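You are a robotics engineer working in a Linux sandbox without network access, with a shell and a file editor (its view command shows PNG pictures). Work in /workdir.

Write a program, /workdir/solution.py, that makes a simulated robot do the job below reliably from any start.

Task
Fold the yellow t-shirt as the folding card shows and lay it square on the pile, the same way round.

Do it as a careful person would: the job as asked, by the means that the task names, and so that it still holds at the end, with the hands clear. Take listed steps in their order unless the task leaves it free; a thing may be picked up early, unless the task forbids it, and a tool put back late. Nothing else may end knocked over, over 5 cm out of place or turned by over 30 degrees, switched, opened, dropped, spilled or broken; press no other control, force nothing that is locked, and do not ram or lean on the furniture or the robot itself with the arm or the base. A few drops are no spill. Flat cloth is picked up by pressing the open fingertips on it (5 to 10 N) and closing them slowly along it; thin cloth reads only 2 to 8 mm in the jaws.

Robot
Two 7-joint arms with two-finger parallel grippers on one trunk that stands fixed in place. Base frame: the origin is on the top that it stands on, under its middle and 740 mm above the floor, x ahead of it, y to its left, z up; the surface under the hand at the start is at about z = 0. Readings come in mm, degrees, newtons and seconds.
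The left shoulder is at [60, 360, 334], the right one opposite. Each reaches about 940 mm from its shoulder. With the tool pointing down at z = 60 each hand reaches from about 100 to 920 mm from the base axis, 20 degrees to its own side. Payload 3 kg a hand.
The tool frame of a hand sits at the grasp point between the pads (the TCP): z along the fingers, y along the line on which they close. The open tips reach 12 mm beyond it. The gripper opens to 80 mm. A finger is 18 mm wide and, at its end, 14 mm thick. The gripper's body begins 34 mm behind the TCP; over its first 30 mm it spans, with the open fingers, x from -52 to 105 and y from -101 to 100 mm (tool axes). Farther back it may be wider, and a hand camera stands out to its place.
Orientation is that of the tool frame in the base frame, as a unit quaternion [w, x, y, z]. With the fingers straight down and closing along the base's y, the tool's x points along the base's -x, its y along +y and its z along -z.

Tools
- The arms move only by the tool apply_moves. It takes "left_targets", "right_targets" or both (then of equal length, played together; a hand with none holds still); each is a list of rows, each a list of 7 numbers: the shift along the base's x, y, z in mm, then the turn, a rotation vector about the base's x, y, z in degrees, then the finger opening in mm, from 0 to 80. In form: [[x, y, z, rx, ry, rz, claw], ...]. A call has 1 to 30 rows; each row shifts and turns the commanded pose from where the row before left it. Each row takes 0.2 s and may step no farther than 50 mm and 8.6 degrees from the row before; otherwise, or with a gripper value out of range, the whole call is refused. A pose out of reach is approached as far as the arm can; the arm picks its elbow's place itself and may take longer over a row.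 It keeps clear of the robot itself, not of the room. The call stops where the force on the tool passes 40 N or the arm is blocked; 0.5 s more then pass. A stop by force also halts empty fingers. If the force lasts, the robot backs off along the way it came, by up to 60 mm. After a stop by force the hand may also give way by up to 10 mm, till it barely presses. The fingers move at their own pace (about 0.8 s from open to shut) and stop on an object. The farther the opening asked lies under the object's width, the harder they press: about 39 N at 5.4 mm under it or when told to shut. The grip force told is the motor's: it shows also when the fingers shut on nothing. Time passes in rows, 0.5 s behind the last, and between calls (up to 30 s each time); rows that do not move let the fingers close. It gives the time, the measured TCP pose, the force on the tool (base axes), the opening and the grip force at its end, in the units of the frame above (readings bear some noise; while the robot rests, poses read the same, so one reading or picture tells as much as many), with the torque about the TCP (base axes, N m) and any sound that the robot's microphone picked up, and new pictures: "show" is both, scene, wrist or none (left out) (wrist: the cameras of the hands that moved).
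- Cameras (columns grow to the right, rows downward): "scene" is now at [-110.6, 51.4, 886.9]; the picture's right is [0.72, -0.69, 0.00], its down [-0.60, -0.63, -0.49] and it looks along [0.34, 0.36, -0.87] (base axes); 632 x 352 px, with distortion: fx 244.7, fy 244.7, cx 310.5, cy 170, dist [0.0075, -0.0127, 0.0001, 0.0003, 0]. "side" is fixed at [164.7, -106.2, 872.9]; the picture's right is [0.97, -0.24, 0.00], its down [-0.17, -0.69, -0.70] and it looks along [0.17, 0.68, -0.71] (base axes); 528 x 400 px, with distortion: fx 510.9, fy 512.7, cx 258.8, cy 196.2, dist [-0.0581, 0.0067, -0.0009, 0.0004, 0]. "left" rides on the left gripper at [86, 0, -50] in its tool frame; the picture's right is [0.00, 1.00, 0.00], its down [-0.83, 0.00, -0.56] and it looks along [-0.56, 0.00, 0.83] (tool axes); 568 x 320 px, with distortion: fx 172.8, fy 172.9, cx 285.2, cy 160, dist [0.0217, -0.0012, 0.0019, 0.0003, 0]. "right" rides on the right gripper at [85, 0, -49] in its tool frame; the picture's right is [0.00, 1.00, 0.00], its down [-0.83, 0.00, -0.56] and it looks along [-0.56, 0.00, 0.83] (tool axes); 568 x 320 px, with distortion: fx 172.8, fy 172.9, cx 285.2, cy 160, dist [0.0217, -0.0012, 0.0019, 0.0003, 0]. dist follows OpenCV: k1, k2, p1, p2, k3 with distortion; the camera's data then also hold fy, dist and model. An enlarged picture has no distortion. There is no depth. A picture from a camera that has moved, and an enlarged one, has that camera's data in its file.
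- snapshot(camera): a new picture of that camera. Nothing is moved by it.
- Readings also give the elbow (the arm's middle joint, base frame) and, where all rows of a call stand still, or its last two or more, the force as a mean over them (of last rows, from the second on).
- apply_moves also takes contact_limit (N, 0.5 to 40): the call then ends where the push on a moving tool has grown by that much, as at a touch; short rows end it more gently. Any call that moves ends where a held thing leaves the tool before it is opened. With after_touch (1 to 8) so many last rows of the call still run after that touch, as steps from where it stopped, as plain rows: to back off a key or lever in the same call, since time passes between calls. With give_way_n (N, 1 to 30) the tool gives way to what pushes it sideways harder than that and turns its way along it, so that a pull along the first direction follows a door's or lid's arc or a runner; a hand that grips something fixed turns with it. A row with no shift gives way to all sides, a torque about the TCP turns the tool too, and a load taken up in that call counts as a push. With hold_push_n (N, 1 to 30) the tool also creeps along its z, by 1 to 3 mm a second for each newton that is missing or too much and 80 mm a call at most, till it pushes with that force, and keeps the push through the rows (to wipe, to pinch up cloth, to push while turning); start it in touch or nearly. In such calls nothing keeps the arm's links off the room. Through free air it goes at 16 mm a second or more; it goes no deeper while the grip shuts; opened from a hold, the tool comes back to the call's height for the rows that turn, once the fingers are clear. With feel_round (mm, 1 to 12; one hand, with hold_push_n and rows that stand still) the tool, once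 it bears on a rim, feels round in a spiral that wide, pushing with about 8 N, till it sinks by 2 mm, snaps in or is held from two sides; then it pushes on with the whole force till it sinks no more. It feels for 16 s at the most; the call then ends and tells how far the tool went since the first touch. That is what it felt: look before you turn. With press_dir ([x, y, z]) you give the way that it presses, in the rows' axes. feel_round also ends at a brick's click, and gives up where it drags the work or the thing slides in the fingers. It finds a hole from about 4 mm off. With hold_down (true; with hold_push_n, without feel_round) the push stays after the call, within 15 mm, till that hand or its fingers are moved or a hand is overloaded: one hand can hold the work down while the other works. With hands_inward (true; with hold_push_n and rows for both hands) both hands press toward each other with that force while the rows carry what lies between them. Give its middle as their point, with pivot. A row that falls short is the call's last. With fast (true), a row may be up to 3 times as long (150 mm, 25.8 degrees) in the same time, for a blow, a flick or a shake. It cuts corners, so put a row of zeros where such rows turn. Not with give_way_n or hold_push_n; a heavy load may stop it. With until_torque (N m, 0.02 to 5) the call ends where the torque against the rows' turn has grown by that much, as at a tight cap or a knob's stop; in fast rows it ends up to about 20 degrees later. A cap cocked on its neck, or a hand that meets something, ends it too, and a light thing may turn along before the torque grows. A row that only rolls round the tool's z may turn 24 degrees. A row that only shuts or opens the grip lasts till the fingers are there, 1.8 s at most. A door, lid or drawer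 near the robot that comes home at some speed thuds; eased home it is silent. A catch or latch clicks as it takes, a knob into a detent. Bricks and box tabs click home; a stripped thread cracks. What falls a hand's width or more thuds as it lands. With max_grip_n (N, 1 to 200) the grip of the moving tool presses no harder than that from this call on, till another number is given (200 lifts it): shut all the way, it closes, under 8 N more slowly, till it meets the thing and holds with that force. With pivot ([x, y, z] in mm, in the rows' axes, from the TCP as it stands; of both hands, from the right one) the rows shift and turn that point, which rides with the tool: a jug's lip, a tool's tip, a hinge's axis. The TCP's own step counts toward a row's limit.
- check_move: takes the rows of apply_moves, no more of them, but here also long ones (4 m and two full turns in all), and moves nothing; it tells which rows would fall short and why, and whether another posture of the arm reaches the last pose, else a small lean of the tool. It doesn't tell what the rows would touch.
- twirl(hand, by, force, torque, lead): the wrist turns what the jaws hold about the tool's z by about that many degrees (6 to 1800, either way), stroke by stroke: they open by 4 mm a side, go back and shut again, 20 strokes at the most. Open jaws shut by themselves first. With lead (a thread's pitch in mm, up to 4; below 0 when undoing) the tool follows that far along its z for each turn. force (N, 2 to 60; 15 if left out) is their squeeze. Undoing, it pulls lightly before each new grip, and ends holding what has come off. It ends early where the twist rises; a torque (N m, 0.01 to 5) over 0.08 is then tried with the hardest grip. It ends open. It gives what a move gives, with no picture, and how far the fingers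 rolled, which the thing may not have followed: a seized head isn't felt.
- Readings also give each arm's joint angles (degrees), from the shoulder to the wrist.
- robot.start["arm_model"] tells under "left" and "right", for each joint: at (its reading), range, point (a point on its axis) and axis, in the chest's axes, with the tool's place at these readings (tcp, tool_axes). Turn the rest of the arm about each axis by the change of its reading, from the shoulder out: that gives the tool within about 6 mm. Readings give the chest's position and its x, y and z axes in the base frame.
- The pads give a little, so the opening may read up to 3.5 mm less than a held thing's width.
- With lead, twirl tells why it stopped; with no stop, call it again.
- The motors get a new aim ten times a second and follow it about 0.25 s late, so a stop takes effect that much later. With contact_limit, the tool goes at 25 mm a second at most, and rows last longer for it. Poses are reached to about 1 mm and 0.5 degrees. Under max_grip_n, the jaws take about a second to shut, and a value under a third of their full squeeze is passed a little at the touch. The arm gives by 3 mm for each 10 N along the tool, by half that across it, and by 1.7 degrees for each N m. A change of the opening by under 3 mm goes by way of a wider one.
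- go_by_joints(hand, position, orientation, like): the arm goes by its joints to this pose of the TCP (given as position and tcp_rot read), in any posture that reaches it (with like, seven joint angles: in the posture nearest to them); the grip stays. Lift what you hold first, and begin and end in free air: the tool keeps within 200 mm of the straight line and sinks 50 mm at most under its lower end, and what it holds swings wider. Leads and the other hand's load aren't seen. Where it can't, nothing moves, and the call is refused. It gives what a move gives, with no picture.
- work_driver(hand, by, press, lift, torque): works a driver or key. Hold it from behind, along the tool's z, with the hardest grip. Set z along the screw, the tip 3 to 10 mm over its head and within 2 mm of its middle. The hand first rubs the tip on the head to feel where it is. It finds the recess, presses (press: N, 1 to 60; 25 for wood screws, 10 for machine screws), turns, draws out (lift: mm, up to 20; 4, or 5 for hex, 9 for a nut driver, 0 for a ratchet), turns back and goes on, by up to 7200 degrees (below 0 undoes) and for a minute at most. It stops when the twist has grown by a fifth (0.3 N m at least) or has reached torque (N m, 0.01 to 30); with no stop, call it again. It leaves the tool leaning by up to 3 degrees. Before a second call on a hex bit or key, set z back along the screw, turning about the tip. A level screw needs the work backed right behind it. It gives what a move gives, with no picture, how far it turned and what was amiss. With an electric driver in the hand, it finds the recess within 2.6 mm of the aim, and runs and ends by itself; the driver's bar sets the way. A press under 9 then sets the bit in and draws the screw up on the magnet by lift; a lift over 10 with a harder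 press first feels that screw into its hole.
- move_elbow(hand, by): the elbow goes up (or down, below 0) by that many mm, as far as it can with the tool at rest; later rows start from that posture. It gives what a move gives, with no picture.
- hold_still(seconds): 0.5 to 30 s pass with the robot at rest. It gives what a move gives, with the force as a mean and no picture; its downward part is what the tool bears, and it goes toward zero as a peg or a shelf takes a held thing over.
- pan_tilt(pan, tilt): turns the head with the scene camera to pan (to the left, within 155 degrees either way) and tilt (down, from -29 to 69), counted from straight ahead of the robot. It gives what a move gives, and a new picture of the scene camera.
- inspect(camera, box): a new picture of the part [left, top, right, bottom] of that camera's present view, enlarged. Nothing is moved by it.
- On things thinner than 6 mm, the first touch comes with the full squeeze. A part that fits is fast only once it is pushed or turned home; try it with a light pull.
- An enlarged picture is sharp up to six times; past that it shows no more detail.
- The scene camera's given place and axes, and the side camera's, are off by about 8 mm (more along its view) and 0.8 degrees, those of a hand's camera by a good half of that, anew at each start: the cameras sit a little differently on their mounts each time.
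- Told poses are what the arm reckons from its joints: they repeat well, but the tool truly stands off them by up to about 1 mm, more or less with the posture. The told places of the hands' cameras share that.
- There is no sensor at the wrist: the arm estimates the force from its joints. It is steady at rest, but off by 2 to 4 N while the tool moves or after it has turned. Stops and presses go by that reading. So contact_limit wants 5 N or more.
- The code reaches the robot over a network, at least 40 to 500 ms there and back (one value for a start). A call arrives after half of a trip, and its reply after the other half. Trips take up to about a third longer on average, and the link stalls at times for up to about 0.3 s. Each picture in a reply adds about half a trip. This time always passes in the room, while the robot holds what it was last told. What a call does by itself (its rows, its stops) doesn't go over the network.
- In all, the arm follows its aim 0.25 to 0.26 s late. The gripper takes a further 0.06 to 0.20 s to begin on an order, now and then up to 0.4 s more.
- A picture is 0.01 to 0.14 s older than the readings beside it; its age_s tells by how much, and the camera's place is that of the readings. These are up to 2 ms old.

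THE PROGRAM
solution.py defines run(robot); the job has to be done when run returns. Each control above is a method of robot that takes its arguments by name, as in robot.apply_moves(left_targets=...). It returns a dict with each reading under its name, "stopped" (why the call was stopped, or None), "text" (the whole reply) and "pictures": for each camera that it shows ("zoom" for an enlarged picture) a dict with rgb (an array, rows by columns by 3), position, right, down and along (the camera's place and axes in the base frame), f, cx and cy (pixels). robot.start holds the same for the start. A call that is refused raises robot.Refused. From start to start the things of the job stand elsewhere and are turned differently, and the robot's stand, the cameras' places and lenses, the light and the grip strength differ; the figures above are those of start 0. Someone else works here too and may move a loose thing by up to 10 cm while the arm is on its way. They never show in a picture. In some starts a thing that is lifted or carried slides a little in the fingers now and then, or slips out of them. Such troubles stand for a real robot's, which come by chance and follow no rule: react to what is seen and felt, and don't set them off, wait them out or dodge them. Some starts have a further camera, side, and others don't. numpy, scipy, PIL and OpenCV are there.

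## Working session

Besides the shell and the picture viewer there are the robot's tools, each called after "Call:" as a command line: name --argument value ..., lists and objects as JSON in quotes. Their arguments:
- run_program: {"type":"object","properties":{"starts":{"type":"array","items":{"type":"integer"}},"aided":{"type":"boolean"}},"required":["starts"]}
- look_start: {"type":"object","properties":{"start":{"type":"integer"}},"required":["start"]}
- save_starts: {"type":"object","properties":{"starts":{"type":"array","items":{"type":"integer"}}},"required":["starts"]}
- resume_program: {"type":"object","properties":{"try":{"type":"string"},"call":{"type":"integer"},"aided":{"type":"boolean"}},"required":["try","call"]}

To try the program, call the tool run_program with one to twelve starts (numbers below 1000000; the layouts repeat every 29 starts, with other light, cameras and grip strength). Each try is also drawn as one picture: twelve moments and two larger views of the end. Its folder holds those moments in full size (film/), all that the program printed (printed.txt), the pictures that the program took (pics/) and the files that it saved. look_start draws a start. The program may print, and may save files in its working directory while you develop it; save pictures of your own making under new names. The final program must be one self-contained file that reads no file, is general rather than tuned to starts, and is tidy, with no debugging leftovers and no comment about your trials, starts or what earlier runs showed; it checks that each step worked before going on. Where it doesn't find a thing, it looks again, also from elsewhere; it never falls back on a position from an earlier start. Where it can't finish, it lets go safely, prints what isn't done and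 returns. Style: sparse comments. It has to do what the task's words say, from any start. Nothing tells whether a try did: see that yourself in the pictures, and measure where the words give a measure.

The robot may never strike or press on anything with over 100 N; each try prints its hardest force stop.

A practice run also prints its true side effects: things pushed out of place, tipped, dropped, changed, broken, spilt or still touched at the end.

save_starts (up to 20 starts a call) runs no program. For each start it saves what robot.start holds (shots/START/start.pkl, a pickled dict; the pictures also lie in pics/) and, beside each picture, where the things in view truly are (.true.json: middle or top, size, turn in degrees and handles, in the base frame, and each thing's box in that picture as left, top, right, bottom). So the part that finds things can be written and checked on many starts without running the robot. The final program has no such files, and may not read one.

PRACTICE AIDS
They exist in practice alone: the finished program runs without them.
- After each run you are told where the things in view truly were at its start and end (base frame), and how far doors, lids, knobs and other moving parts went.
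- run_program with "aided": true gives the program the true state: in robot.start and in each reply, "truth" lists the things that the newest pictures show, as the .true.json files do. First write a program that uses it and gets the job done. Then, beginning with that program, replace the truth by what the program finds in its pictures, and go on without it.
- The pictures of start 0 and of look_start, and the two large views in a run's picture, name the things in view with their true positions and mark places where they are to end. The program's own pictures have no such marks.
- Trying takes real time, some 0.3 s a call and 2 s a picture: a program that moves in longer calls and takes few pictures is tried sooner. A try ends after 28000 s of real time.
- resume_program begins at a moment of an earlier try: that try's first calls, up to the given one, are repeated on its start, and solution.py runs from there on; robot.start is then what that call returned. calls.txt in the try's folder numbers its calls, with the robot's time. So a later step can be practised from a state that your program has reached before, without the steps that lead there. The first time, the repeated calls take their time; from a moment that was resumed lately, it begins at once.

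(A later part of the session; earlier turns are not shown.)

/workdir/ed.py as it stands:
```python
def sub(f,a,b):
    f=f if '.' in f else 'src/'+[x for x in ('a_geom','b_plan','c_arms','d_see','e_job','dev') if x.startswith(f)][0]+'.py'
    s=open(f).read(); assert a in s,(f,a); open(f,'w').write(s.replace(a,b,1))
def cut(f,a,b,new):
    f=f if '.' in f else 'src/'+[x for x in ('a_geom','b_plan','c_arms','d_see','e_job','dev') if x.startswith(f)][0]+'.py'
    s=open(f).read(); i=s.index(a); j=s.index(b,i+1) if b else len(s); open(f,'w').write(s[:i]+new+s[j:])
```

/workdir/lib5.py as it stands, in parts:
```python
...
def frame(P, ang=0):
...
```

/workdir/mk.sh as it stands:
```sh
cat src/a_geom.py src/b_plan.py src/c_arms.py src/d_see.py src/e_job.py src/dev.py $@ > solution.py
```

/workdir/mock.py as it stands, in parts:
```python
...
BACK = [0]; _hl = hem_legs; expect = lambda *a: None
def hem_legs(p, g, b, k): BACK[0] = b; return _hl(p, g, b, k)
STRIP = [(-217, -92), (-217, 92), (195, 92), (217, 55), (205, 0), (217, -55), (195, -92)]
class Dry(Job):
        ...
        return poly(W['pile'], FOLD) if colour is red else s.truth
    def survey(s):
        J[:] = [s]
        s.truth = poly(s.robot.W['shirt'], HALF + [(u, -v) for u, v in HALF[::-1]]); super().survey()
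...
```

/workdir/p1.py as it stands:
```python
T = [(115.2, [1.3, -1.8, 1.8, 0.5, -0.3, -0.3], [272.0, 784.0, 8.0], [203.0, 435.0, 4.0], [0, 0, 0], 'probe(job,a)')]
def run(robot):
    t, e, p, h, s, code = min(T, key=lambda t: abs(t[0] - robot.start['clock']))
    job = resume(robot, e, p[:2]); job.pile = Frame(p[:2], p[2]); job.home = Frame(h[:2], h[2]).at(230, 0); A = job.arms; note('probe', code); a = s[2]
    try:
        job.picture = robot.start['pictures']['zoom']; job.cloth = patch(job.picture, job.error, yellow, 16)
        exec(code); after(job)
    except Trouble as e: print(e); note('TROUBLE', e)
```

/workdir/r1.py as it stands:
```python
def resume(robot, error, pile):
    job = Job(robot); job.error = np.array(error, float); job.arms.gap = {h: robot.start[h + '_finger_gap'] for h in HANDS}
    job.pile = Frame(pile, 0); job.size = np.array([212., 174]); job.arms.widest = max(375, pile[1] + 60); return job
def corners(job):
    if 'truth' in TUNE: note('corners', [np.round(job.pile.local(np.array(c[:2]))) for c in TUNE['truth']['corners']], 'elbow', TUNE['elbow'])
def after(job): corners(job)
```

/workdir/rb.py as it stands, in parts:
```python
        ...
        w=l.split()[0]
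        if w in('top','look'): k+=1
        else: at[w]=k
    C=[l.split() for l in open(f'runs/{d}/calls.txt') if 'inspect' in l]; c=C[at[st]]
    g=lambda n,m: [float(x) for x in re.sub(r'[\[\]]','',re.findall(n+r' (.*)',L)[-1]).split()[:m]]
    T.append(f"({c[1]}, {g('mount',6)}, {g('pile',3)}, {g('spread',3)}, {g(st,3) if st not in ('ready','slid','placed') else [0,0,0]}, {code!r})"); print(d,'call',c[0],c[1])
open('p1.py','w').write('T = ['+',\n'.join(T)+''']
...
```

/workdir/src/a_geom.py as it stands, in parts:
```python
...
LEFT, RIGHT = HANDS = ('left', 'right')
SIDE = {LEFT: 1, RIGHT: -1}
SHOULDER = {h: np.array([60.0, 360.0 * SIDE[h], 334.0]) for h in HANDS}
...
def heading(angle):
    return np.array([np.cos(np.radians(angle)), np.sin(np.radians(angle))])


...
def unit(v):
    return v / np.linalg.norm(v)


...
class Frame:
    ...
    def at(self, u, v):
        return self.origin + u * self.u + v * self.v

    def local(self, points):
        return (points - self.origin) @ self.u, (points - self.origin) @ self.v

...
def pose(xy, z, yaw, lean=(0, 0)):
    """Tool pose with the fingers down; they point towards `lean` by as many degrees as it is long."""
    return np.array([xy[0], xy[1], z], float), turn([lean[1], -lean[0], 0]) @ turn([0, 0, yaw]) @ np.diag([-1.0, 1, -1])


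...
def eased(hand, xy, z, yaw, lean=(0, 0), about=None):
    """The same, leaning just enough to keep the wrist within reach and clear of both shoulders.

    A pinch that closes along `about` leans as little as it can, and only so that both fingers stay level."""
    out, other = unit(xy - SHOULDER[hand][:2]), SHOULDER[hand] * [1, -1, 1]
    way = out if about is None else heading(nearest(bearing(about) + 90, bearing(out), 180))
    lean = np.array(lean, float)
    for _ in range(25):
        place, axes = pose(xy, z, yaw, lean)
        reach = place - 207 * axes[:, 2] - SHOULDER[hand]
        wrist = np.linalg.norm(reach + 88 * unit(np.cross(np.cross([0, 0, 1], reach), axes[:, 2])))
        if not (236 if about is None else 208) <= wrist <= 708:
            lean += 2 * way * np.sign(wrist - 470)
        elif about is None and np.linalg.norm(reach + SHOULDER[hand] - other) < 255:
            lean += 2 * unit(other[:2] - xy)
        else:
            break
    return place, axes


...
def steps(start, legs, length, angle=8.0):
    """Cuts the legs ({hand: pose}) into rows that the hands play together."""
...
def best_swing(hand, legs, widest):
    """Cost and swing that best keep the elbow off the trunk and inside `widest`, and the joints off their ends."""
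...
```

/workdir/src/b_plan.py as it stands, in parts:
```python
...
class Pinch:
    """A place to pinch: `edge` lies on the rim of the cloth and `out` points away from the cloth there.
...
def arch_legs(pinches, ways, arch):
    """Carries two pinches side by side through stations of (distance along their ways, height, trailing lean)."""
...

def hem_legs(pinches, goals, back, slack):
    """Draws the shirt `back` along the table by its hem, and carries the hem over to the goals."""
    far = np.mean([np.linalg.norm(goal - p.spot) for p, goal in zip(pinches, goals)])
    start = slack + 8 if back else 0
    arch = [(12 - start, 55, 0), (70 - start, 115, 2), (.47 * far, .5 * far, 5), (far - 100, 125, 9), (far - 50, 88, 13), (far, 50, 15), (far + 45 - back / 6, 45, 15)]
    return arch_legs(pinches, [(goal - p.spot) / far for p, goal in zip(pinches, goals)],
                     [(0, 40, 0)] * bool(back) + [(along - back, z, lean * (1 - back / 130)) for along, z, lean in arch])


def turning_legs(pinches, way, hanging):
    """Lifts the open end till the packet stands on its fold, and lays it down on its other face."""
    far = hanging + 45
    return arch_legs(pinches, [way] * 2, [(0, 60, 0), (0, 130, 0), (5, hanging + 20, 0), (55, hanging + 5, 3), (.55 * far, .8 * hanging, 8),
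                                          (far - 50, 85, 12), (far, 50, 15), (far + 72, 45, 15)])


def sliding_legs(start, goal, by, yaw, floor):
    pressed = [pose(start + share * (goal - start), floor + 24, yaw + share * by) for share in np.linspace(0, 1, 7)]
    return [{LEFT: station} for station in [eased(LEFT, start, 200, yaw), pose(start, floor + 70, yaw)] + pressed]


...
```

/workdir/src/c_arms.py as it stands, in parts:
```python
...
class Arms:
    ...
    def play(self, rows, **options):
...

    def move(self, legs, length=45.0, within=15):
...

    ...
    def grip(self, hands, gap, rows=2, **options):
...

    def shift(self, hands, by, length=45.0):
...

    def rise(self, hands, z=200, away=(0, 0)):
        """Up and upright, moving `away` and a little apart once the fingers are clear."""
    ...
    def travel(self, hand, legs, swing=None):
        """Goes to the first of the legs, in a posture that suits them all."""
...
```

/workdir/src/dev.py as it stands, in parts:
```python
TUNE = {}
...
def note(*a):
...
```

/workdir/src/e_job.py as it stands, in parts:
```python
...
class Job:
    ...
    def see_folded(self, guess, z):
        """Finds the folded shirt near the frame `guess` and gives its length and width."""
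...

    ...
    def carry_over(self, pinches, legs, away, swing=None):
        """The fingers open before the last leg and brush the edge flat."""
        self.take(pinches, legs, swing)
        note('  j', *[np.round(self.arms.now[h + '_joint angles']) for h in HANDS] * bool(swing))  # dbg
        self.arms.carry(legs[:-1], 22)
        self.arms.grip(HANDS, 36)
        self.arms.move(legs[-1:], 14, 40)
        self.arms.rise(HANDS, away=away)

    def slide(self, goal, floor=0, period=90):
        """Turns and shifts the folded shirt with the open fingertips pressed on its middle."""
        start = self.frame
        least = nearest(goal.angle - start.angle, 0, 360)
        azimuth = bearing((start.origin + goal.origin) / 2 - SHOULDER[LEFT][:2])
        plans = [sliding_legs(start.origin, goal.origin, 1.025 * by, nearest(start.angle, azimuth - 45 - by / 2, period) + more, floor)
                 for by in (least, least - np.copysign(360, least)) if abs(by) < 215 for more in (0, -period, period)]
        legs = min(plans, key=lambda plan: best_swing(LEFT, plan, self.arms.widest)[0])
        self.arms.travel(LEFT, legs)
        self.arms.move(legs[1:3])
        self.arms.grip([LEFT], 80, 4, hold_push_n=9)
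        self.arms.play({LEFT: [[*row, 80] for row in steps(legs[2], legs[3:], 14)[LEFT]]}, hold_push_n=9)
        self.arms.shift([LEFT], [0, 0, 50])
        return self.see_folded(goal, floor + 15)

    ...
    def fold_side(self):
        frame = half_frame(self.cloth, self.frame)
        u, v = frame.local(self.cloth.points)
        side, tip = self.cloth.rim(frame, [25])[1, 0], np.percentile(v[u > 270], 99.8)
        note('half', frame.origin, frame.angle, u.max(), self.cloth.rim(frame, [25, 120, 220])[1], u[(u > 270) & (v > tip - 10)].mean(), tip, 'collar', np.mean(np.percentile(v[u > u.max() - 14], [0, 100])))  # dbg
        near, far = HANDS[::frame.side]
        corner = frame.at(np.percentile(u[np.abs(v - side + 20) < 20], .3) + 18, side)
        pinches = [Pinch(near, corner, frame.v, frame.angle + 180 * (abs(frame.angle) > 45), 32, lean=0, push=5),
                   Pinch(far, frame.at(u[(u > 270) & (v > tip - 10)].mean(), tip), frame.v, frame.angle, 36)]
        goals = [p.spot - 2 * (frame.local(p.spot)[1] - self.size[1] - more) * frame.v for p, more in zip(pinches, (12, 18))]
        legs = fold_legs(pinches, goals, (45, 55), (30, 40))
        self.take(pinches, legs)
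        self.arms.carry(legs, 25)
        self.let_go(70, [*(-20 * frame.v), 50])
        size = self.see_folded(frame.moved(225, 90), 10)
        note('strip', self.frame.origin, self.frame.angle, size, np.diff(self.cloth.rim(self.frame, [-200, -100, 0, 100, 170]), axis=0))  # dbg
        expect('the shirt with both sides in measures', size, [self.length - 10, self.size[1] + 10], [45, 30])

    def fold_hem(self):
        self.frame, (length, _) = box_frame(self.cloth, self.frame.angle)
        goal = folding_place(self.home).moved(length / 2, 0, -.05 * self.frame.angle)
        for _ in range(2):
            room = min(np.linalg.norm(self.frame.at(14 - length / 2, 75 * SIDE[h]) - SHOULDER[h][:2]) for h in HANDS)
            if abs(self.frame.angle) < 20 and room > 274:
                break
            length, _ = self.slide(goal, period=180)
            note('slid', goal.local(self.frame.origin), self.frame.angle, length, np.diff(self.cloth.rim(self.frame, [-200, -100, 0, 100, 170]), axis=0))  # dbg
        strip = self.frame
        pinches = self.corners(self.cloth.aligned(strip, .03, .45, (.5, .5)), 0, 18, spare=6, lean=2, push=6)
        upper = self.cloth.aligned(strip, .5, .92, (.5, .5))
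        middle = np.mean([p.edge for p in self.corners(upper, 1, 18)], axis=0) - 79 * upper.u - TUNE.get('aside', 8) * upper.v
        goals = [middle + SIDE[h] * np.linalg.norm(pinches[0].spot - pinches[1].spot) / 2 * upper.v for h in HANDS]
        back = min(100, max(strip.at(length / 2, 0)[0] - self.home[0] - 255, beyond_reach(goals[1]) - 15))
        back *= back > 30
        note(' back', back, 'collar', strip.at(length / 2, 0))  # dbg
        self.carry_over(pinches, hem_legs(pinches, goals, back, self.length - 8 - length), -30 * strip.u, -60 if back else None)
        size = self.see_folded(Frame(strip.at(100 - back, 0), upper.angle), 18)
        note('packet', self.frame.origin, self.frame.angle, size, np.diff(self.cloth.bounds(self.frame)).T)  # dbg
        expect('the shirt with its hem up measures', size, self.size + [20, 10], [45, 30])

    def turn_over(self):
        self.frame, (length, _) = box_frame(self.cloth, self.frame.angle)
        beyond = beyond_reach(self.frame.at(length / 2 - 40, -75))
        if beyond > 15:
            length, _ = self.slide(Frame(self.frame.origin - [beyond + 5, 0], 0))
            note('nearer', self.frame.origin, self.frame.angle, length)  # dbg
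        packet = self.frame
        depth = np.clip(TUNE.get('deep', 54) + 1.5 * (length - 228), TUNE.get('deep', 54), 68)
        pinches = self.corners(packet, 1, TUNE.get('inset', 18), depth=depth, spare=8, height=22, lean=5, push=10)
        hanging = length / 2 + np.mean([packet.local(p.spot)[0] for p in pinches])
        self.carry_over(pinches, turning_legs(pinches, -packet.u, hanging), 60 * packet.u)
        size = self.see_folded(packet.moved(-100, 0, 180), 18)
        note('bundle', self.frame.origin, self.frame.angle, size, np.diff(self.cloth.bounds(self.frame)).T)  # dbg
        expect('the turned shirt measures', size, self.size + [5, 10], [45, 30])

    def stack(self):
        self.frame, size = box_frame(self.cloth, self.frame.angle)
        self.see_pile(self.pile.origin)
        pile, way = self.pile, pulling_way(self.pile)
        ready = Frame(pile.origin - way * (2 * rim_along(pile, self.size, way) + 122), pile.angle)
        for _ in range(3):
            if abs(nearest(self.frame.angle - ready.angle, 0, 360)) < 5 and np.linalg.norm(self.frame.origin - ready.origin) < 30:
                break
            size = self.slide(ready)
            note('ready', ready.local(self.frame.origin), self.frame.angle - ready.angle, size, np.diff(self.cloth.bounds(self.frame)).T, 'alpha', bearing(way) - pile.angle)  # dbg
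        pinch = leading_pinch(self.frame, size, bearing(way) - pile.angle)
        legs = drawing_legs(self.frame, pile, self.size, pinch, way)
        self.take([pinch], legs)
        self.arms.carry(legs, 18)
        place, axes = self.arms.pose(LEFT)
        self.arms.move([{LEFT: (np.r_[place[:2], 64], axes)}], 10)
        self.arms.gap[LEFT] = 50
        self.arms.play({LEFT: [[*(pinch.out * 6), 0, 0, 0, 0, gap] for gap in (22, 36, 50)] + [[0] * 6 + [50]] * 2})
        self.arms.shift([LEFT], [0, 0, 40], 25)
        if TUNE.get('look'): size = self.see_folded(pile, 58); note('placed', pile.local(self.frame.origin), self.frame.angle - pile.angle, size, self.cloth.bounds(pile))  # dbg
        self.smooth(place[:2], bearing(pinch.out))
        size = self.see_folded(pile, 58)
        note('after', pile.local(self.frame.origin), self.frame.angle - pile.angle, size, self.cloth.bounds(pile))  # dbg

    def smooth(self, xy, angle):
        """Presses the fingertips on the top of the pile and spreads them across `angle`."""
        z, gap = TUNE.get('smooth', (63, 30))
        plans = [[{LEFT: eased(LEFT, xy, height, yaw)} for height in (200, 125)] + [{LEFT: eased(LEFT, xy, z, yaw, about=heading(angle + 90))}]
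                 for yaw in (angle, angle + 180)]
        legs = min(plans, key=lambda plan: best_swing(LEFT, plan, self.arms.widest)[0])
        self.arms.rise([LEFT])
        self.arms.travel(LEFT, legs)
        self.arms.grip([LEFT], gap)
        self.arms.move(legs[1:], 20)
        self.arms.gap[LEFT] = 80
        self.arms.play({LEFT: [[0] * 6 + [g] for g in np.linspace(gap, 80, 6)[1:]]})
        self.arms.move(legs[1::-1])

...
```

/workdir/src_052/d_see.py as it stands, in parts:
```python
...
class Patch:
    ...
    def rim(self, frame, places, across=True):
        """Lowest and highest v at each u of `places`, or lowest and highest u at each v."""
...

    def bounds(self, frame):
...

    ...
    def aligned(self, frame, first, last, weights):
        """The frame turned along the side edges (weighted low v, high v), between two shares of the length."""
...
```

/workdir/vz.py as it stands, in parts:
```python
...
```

View /workdir/runs/055_start379/film.png

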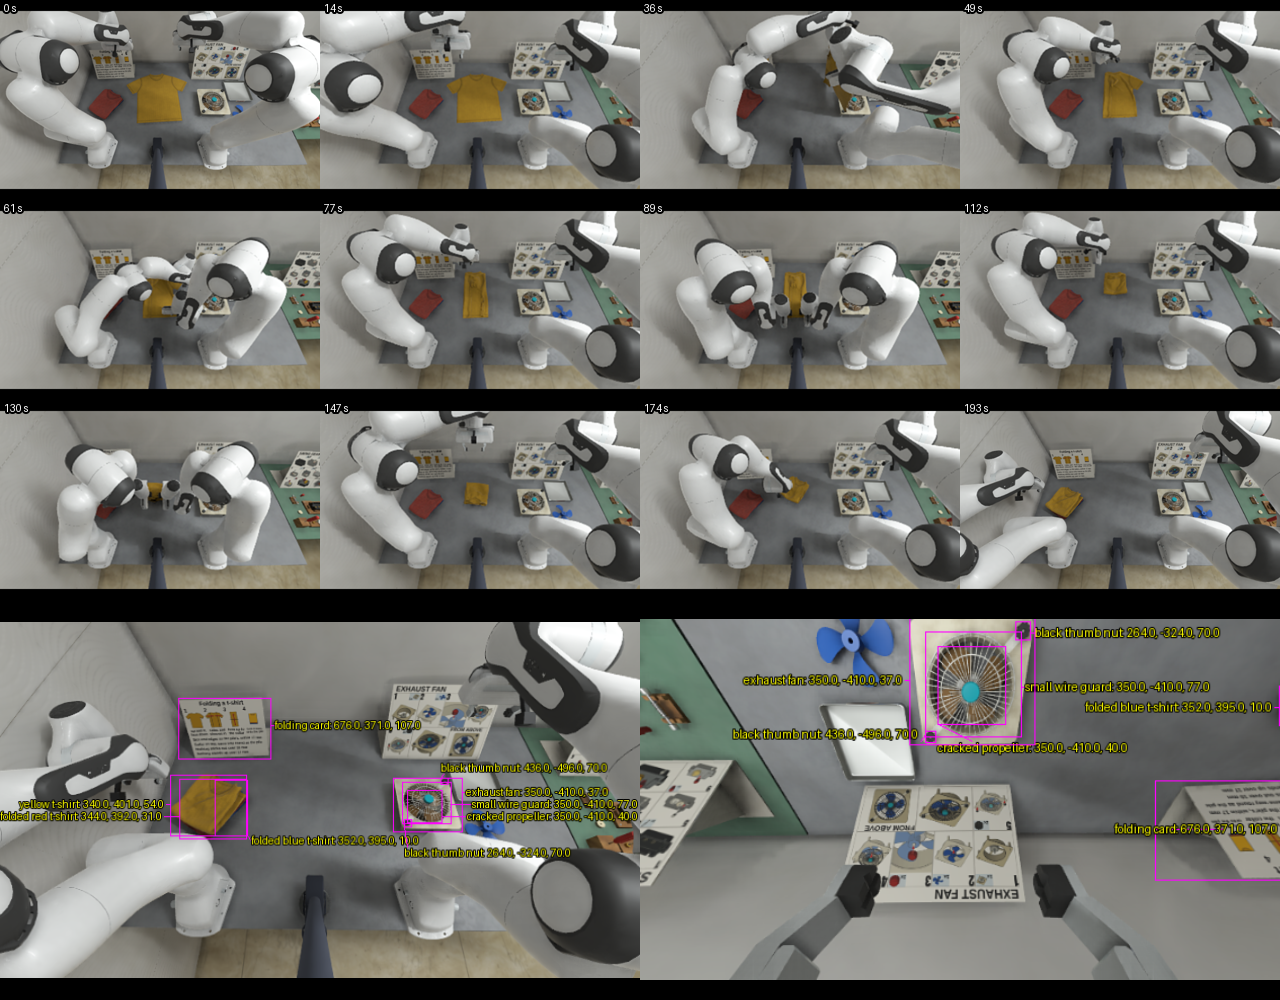

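```bash
cd /workdir; python - <<'E'
from ed import *
sub('rb.py', """        if w in('top','look'): k+=1
""", """        if w in('top','look'): k+=1
        elif '055' in d: k+={'mount':3}.get(w,w in 'pile half strip slid packet nearer bundle ready placed after'.split()); at[w]=k
""")
sub('rb.py', "('ready','slid','placed')", "('ready','slid','placed','after')")
E
cat > h2.py <<'E'
def nudge(job, u, v, by, push, yaw=90):
    A = job.arms; P = job.pile; a = P.at(u, v); b = a + by[0] * P.u + by[1] * P.v
    plans = [sliding_legs(a, b, 0, P.angle + yaw + m, 50) for m in (0, -180)]
    legs = min(plans, key=lambda plan: best_swing(LEFT, plan, A.widest)[0])
    A.travel(LEFT, legs); A.move(legs[1:3]); A.grip([LEFT], 80, 5, hold_push_n=push); note(' z', A.pose(LEFT)[0][2])
    A.play({LEFT: [[*row, 80] for row in steps(legs[2], legs[3:], 14)[LEFT]] + [[0] * 6 + [80]] * 2}, hold_push_n=push); A.shift([LEFT], [0, 0, 50])
    size = job.see_folded(P, 58); note('after', P.local(job.frame.origin), job.frame.angle - P.angle, size, job.cloth.bounds(P))
E
python rb.py h2.py '055_start388 after nudge(job,25,-10,(0,-20),6);nudge(job,25,-10,(0,20),6)' '055_start386 after nudge(job,25,-10,(0,-20),6);nudge(job,25,-10,(0,20),6)'; cat pv.py
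```

```text
055_start388 call 102 216.6
055_start386 call 110 225.9
# usage: pv.py FIRST LAST cols px [idx,...] : last top view(s) of each probe, with its log
import sys
from vz import *
exec(open('vs.py').read().split("Z=dict")[0].split("# usage")[1].split("\n",1)[1])
ims=[];lab=[];px=int(sys.argv[4]); ks=eval(sys.argv[5]) if len(sys.argv)>5 else [-1]
for n in range(int(sys.argv[1]),int(sys.argv[2])+1):
    for d in runs('%03d'%n):
        L=open(d+'/log.txt').read().split('\n'); print(d[5:], '|'.join(l.strip()[:170] for l in L if not l.startswith('probe')))
        v=[load(f) for f in sorted(glob.glob(d+'/pics/*zoom.png'))]; t=[l.split()[1] for l in L if l.startswith('  top')]
        for k in ks:
            p=v[k]; z=58 if float(t[k])>66 else 18; c=yc(p,z); hf=150
            ims.append(top(p,c[0]-hf,c[0]+hf,c[1]-hf,c[1]+hf,res=2*hf/px,z=z,grid=0)); lab.append(d[5:].replace('start','')+' '+t[k])
sheet(ims,'pics/s.png',int(sys.argv[3]),labels=lab)
```

Call:
resume_program --try "055_start388" --call 102 --aided true

```text
start 388: the program crashed; ended at 221 s after 3 calls; force stops 0; side effects: none; picture: runs/056_start388/film.png
truly, at the start (base frame, mm): yellow t-shirt middle [436.0, 1.0, 2.0], its own corners (two of the hem, then the upper outer ends) [[193.0, 150.0, 2.0], [217.0, -182.0, 2.0], [568.0, -243.0, 3.0], [533.0, 260.0, 3.0]], the middle of its top edge [639.0, 15.0, 2.0], 100% lying open; folding card middle [665.0, 418.0, 107.0], turned -89.0 degrees; leaflet middle [689.0, -500.0, 133.0], turned -90.0 degrees; folded red t-shirt middle [347.0, 392.0, 31.0], turned -94.0 degrees; folded blue t-shirt middle [357.0, 391.0, 10.0], turned -97.0 degrees; small wire guard middle [350.0, -410.0, 77.0], turned -90.0 degrees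; cracked propeller middle [350.0, -410.0, 40.0], turned -70.0 degrees; exhaust fan middle [350.0, -410.0, 37.0], turned -90.0 degrees; black thumb nut middle [264.0, -324.0, 70.0], turned -90.0 degrees
truly, at the end (base frame, mm): yellow t-shirt middle [335.0, 396.0, 53.0], its own corners (two of the hem, then the upper outer ends) [[421.0, 459.0, 50.0], [419.0, 341.0, 49.0], [374.0, 418.0, 60.0], [362.0, 367.0, 47.0]], the middle of its top edge [448.0, 400.0, 43.0], 30% lying open; folded red t-shirt middle [347.0, 393.0, 31.0], turned -94.0 degrees; folded blue t-shirt middle [357.0, 391.0, 10.0], turned -97.0 degrees; folding card middle [665.0, 418.0, 107.0], turned -89.0 degrees; small wire guard middle [350.0, -410.0, 77.0], turned -90.0 degrees; black thumb nut middle [436.0, -496.0, 70.0], turned -90.0 degrees; cracked propeller middle [350.0, -410.0, 40.0], turned -70.0 degrees; exhaust fan middle [350.0, -410.0, 37.0], turned -90.0 degrees; black thumb nut middle [264.0, -324.0, 70.0], turned -90.0 degrees; leaflet middle [689.0, -500.0, 133.0], turned -90.0 degrees
Traceback (most recent call last):
  File "solution.py", line 876, in run
    exec(code); after(job)
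    ~~~~^^^^^^
  File "<string>", line 1, in <module>
  File "solution.py", line 866, in nudge
    A.travel(LEFT, legs); A.move(legs[1:3]); A.grip([LEFT], 80, 5, hold_push_n=push); note(' z', A.pose(LEFT)[0][2])
                          ~~~~~~^^^^^^^^^^^
  File "solution.py", line 358, in move
    self.play({h: [[*row, self.gap[h]] for row in rows[h]] for h in rows})
    ~~~~~~~~~^^^^^^^^^^^^^^^^^^^^^^^^^^^^^^^^^^^^^^^^^^^^^^^^^^^^^^^^^^^^^
  File "solution.py", line 354, in play
    self.heed(self.robot.apply_moves(**targets, **options))
              ~~~~~~~~~~~~~~~~~~~~~~^^^^^^^^^^^^^^^^^^^^^^
Refused: 80.1 is not a number from 0 to 80
```

```bash
cd /workdir; sed -i 's/{h: robot.start\[h + ._finger_gap.\] for h in HANDS}/{h: min(80, robot.start[h + "_finger_gap"]) for h in HANDS}/' r1.py; python rb.py h2.py '055_start388 after nudge(job,25,-10,(0,-20),6);nudge(job,25,-10,(0,20),6)' '055_start386 after nudge(job,25,-10,(0,-20),6);nudge(job,25,-10,(0,20),6)'
```

```text
055_start388 call 102 216.6
055_start386 call 110 225.9
```

Call:
resume_program --try "055_start388" --call 102 --aided true

```text
start 388: the program ran to its end; ended at 248 s after 17 calls; force stops 0; side effects: none; picture: runs/057_start388/film.png
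truly, at the start (base frame, mm): yellow t-shirt middle [436.0, 1.0, 2.0], its own corners (two of the hem, then the upper outer ends) [[193.0, 150.0, 2.0], [217.0, -182.0, 2.0], [568.0, -243.0, 3.0], [533.0, 260.0, 3.0]], the middle of its top edge [639.0, 15.0, 2.0], 100% lying open; folding card middle [665.0, 418.0, 107.0], turned -89.0 degrees; leaflet middle [689.0, -500.0, 133.0], turned -90.0 degrees; folded red t-shirt middle [347.0, 392.0, 31.0], turned -94.0 degrees; folded blue t-shirt middle [357.0, 391.0, 10.0], turned -97.0 degrees; small wire guard middle [350.0, -410.0, 77.0], turned -90.0 degrees; cracked propeller middle [350.0, -410.0, 40.0], turned -70.0 degrees; exhaust fan middle [350.0, -410.0, 37.0], turned -90.0 degrees; black thumb nut middle [264.0, -324.0, 70.0], turned -90.0 degrees
truly, at the end (base frame, mm): yellow t-shirt middle [334.0, 392.0, 53.0], its own corners (two of the hem, then the upper outer ends) [[420.0, 460.0, 49.0], [418.0, 332.0, 48.0], [371.0, 409.0, 60.0], [362.0, 366.0, 46.0]], the middle of its top edge [449.0, 397.0, 43.0], 29% lying open; small wire guard middle [350.0, -410.0, 77.0], turned -90.0 degrees; black thumb nut middle [436.0, -496.0, 70.0], turned -90.0 degrees; cracked propeller middle [350.0, -410.0, 40.0], turned -70.0 degrees; exhaust fan middle [350.0, -410.0, 37.0], turned -90.0 degrees; black thumb nut middle [264.0, -324.0, 70.0], turned -90.0 degrees; folded red t-shirt middle [347.0, 393.0, 31.0], turned -94.0 degrees; folded blue t-shirt middle [357.0, 391.0, 10.0], turned -97.0 degrees; folding card middle [665.0, 418.0, 107.0], turned -89.0 degrees; leaflet middle [689.0, -500.0, 133.0], turned -90.0 degrees
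```

```bash
cd /workdir; python pv.py 57 57 2 400 '[-2,-1]'
```

```text
057_start388 z 62|top 76|after [2.3 -3.8] -1.8 [220 199] [[-108 111] [-107 97]]|z 64|top 74|after [1.3 -2.4] -1.3 [220 202] [[-109 110] [-106 100]]|corners [[-110 -93] [108 -83] [84 96] [-103 95]] elbow 370|
```

View /workdir/pics/s.png

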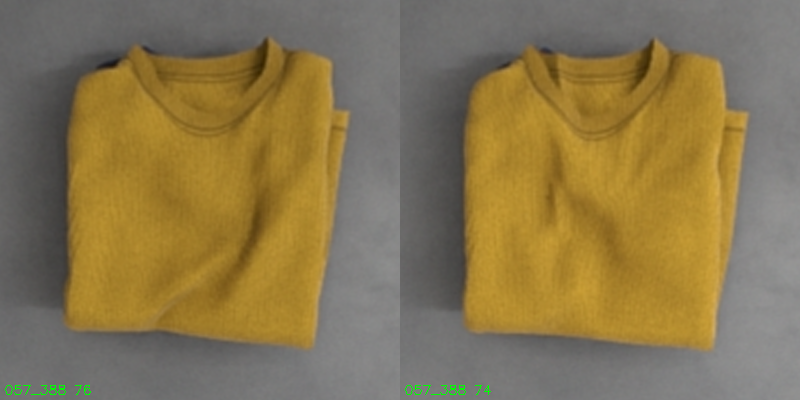

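```bash
cd /workdir; python - <<'E'
import glob,re
R=[]
for d in sorted(glob.glob('runs/04[6-9]_*')+glob.glob('runs/05[0-5]_*')):
    try: L=open(d+'/log.txt').read()
    except: continue
    m=re.search(r'packet \[.*?\] \S+ \[?(\d+) (\d+).*?shut \[(\S+) (\S+)\].*?bundle .*?\] \S+ \[(\d+) (\d+)\].*alpha (\S+).*placed \[(\S+) (\S+)\] (\S+) \[(\d+) (\d+)\] \[\[(\S+) (\S+)\] \[(\S+) (\S+)\]\]',L,re.S)
    if m: g=list(map(float,m.groups())); R.append((g[2],f'{d[5:8]}_{d.split("start")[1]:>3} L{g[0]:.0f} gaps {g[2]} {g[3]} b {g[4]:.0f}x{g[5]:.0f} a{g[6]:.0f} W{g[11]:.0f} v {g[14]:.0f} {g[15]:.0f} ang {g[9]:.0f}'))
R.sort(); h=(len(R)+1)//2
for i in range(h): print(R[i][1].ljust(72), R[i+h][1] if i+h<len(R) else '')
E
```

```text
052_ 18 L230 gaps 4.5 7.3 b 215x189 a131 W197 v -101 107 ang 7           052_  3 L231 gaps 7.0 8.1 b 215x178 a95 W180 v -86 99 ang -4
052_ 21 L256 gaps 5.9 7.8 b 219x175 a140 W190 v -106 96 ang -6           052_ 27 L238 gaps 7.0 9.7 b 220x185 a136 W192 v -102 95 ang -2
055_390 L240 gaps 6.4 8.7 b 222x181 a119 W212 v -141 97 ang -9           055_388 L236 gaps 7.2 7.8 b 222x184 a126 W200 v -102 101 ang -0
055_378 L232 gaps 6.5 6.7 b 215x186 a105 W194 v -98 107 ang 4            052_  8 L237 gaps 7.5 7.6 b 198x186 a100 W188 v -100 91 ang -1
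052_ 25 L228 gaps 6.6 8.1 b 208x193 a140 W190 v -97 96 ang 1             052_ 12 L235 gaps 8.0 8.2 b 210x187 a134 W185 v -101 94 ang 3
055_386 L233 gaps 6.7 7.0 b 217x186 a119 W201 v -102 102 ang 2           055_384 L225 gaps 8.2 5.9 b 210x193 a97 W275 v -199 107 ang -20
052_ 15 L228 gaps 6.8 8.4 b 204x174 a95 W203 v -127 94 ang -4            055_387 L237 gaps 8.6 9.0 b 217x182 a133 W187 v -99 96 ang -1
052_ 26 L232 gaps 6.8 8.0 b 216x187 a100 W189 v -94 103 ang -4           
```

```bash
cd /workdir; python - <<'E'
from ed import *
sub('a', "if not (236 if about is None else 208)", "if not (250 if about is None else 208)")
cut('b', 'def hem_legs', 'def turning_legs', '''def hem_legs(pinches, goals, back, slack):
    """Draws the shirt `back` along the table by its hem, and carries the hem over to the goals."""
    far = np.mean([np.linalg.norm(goal - p.spot) for p, goal in zip(pinches, goals)])
    room = np.interp(back, [70, 100], [1, .3])
    rising = [(back, 40, 0), ((back - slack) / 2, 65, 0), (16 - slack, 110, 0), (70 - slack, 122, 2)] if back else [(12, 55, 0), (70, 115, 2)]
    arch = [(.47 * far, .5 * far, 5), (far - 100, 125, 9), (far - 50, 88, 13), (far, 50, 15), (far + 30 + 15 * room, 45, 15)]
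    return arch_legs(pinches, [(goal - p.spot) / far for p, goal in zip(pinches, goals)],
                     [(along - back, z, lean * room) for along, z, lean in rising + arch])


''')
sub('e', "for p, more in zip(pinches, (12, 18))]", "for p, more in zip(pinches, TUNE.get('crease', (6, 18)))]")
cut('e', '    def corners', '    def survey', '''    def corners(self, frame, end, shift=0, **manner):
        """Pinches at the corners of the hem (end 0) or of the shoulders (end 1), moved to the right by `shift`."""
        way = frame.u * (2 * end - 1)
        sides = self.cloth.rim(frame, [self.cloth.bounds(frame)[0, end] - (2 * end - 1) * 45])[:, 0]
        places = sides.mean() - shift + max(np.ptp(sides) / 2 - 21, 72) * np.array([1, -1])
        rims = self.cloth.rim(frame, places, across=False)[end]
        return [Pinch(h, frame.at(u, v), way, frame.angle - 90 * SIDE[h], **manner) for h, u, v in zip(HANDS, rims, places)]

''')
cut('e', "        pinches = self.corners(self.cloth.aligned(strip, .03", "        goals = [middle", '''        lower, upper = self.cloth.aligned(strip, .03, .45, (.5, .5)), self.cloth.aligned(strip, .5, .92, (.5, .5))
        pinches = self.corners(lower, 0, spare=6, lean=2, push=6)
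        # The hem keeps inside the left edge, since it lags that way when the bundle is drawn on to the pile.
        hem, chest = (np.diff(self.cloth.rim(frame, [u]), axis=0).item() for frame, u in ((lower, 30 - length / 2), (upper, length / 2 - 75)))
        aside = np.clip(TUNE.get('inside', 12) + (hem - chest) / 2, 4, 13)
        middle = np.mean([p.edge for p in self.corners(upper, 1)], axis=0) - (34 + TUNE.get('short', 41)) * upper.u - aside * upper.v
''')
sub('e', "note(' back', back, 'collar', strip.at(length / 2, 0))", "note(' back', back, 'aside', aside)")
cut('e', "        depth = np.clip(TUNE.get('deep'", "        hanging =", '''        pinches = self.corners(packet, 1, 6, depth=np.clip(length - 160, 62, TUNE.get('deep', 71)), spare=8, height=22, lean=5, push=10)
''')
sub('e', "        self.arms.shift([LEFT], [0, 0, 40], 25)\n", "        self.arms.shift([LEFT], [0, 0, 40], 25)\n        self.arms.rise([LEFT], away=(100, -60))\n")
sub('e', "        self.arms.rise([LEFT])\n        self.arms.travel(LEFT, legs)\n        self.arms.grip([LEFT], gap)", "        self.arms.travel(LEFT, legs)\n        self.arms.grip([LEFT], gap)")
sub('e', "[[{LEFT: eased(LEFT, xy, height, yaw)} for height in (200, 125)] + [{LEFT: eased(LEFT, xy, z, yaw, about=heading(angle + 90))}]\n                 for yaw in (angle, angle + 180)]",
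 "[[{LEFT: eased(LEFT, xy + [50, -40], 200, yaw)}, {LEFT: eased(LEFT, xy, 115, yaw)},\n                  {LEFT: eased(LEFT, xy, z, yaw, about=heading(angle + 90))}] for yaw in (angle, angle + 180)]")
sub('e', "        note('  j', *[np.round(self.arms.now[h + '_joint angles']) for h in HANDS] * bool(swing))  # dbg\n", "")
E
(echo 0 7 1 2 12 18 3 25 | xargs -n1 -P2 python mock.py) 2>&1 | sed 's/{.*}//' | cut -c1-230; sh mk.sh r1.py; python -c "print([29*14+l for l in (15,16,22,23,13,4,17,1,9,0,7,8)])"
```

```text
7 [-50. 450.] a 132 back 100  flip rfan=11 | side rjointJ=-36 rleaf=8 rjoint=-12 | hemS clothfront=-16 | hem rleaf=-11 | turn rfan=8
0 [  0. 450.] a 132 back 100  side rjointJ=-9 | turn rbase=2 | stackS ljoint=-8
1 [  0. 300.] a 106 back 63  flip armsJ=13 arms=8 | side lleaf=0 rfan=2 | turn rleaf=7
2 [0. 0.] a 140 back 0  hem arms=12 | stack lwall=-9
12 [0. 0.] a 135 back 0  hem arms=12 | stack lwall=-19
18 [  0. 200.] a 131 back 0  flip rpole=14 | side lleaf=6 | hem arms=-5 lfront=-1 rleaf=6 rfront=-1 | turn lfrontJ=1 rleaf=-6 rfront=9 lfront=1
3 [   0. -100.] a 96 back 0  flip lwallJ=-1 lpole=-7 rcard=3 | side lwallJ=13 lpile=11 rcard=13 | hem arms=-8 lfront=7 rfront=7 | turn lfront=9
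25 [  0. 100.] a 140 back 0  side lleaf=1 | hem arms=-16 | stack lwall=-1
[421, 422, 428, 429, 419, 410, 423, 407, 415, 406, 413, 414]
```

```bash
cd /workdir; python - <<'E'
from ed import *
sub('a', """    lean = np.array(lean, float)
""", """    if about is None and np.linalg.norm(xy - SHOULDER[hand][:2]) < 470 and way[1] * SIDE[hand] < -.3:
        way = unit(np.array([way[0], -.3 * SIDE[hand]]))
    lean = np.array(lean, float)
""")
E
(echo 0 7 1 2 12 18 3 25 4 27 17 | xargs -n1 -P2 python mock.py) 2>&1 | sed 's/{.*}//' | cut -c1-230; sh mk.sh r1.py
```

```text
0 [  0. 450.] a 132 back 100  side rjointJ=-9 | turn rbase=2 | stackS ljoint=-8
7 [-50. 450.] a 132 back 100  flip rfan=11 | side rjointJ=-36 rleaf=8 rjoint=-12 | hemS clothfront=-16 | hem rleaf=-11 | turn rfan=8
2 [0. 0.] a 140 back 0  stack lwall=-9
1 [  0. 300.] a 106 back 63  flip armsJ=13 arms=8 | side lleaf=0 rfan=2 | turn rleaf=7
12 [0. 0.] a 135 back 0  stack lwall=-19
18 [  0. 200.] a 131 back 0  flip rpole=14 | side lleaf=6 | hem arms=9 lfront=-1 rleaf=6 rfront=-1 | turn lfrontJ=1 rleaf=-6 rfront=9 lfront=1
25 [  0. 100.] a 140 back 0  side lleaf=1 | hem arms=6 | stack lwall=-1
3 [   0. -100.] a 96 back 0  flip lwallJ=-0 lpole=-7 rcard=3 | side lwallJ=13 lpile=11 rcard=13 | hem arms=9 lfront=7 rfront=7 | turn lfront=9
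4 [  0. 100.] a 103 back 0  side lleaf=1 | hem arms=6
27 [  0. 200.] a 137 back 0  flip rfan=13 | side lleaf=-10 rfan=2 | hem arms=9 lfront=2 rleaf=5 rfront=2 | turn lfrontJ=3 rleaf=-8 rfront=11 lfront=3
17 [   0. -100.] a 90 back 0  flip lwallJ=-0 lpole=-7 | side lwallJ=13 lpile=13 rcard=7 | hem arms=9 lfront=7 rfront=7 | turn lfront=9
```

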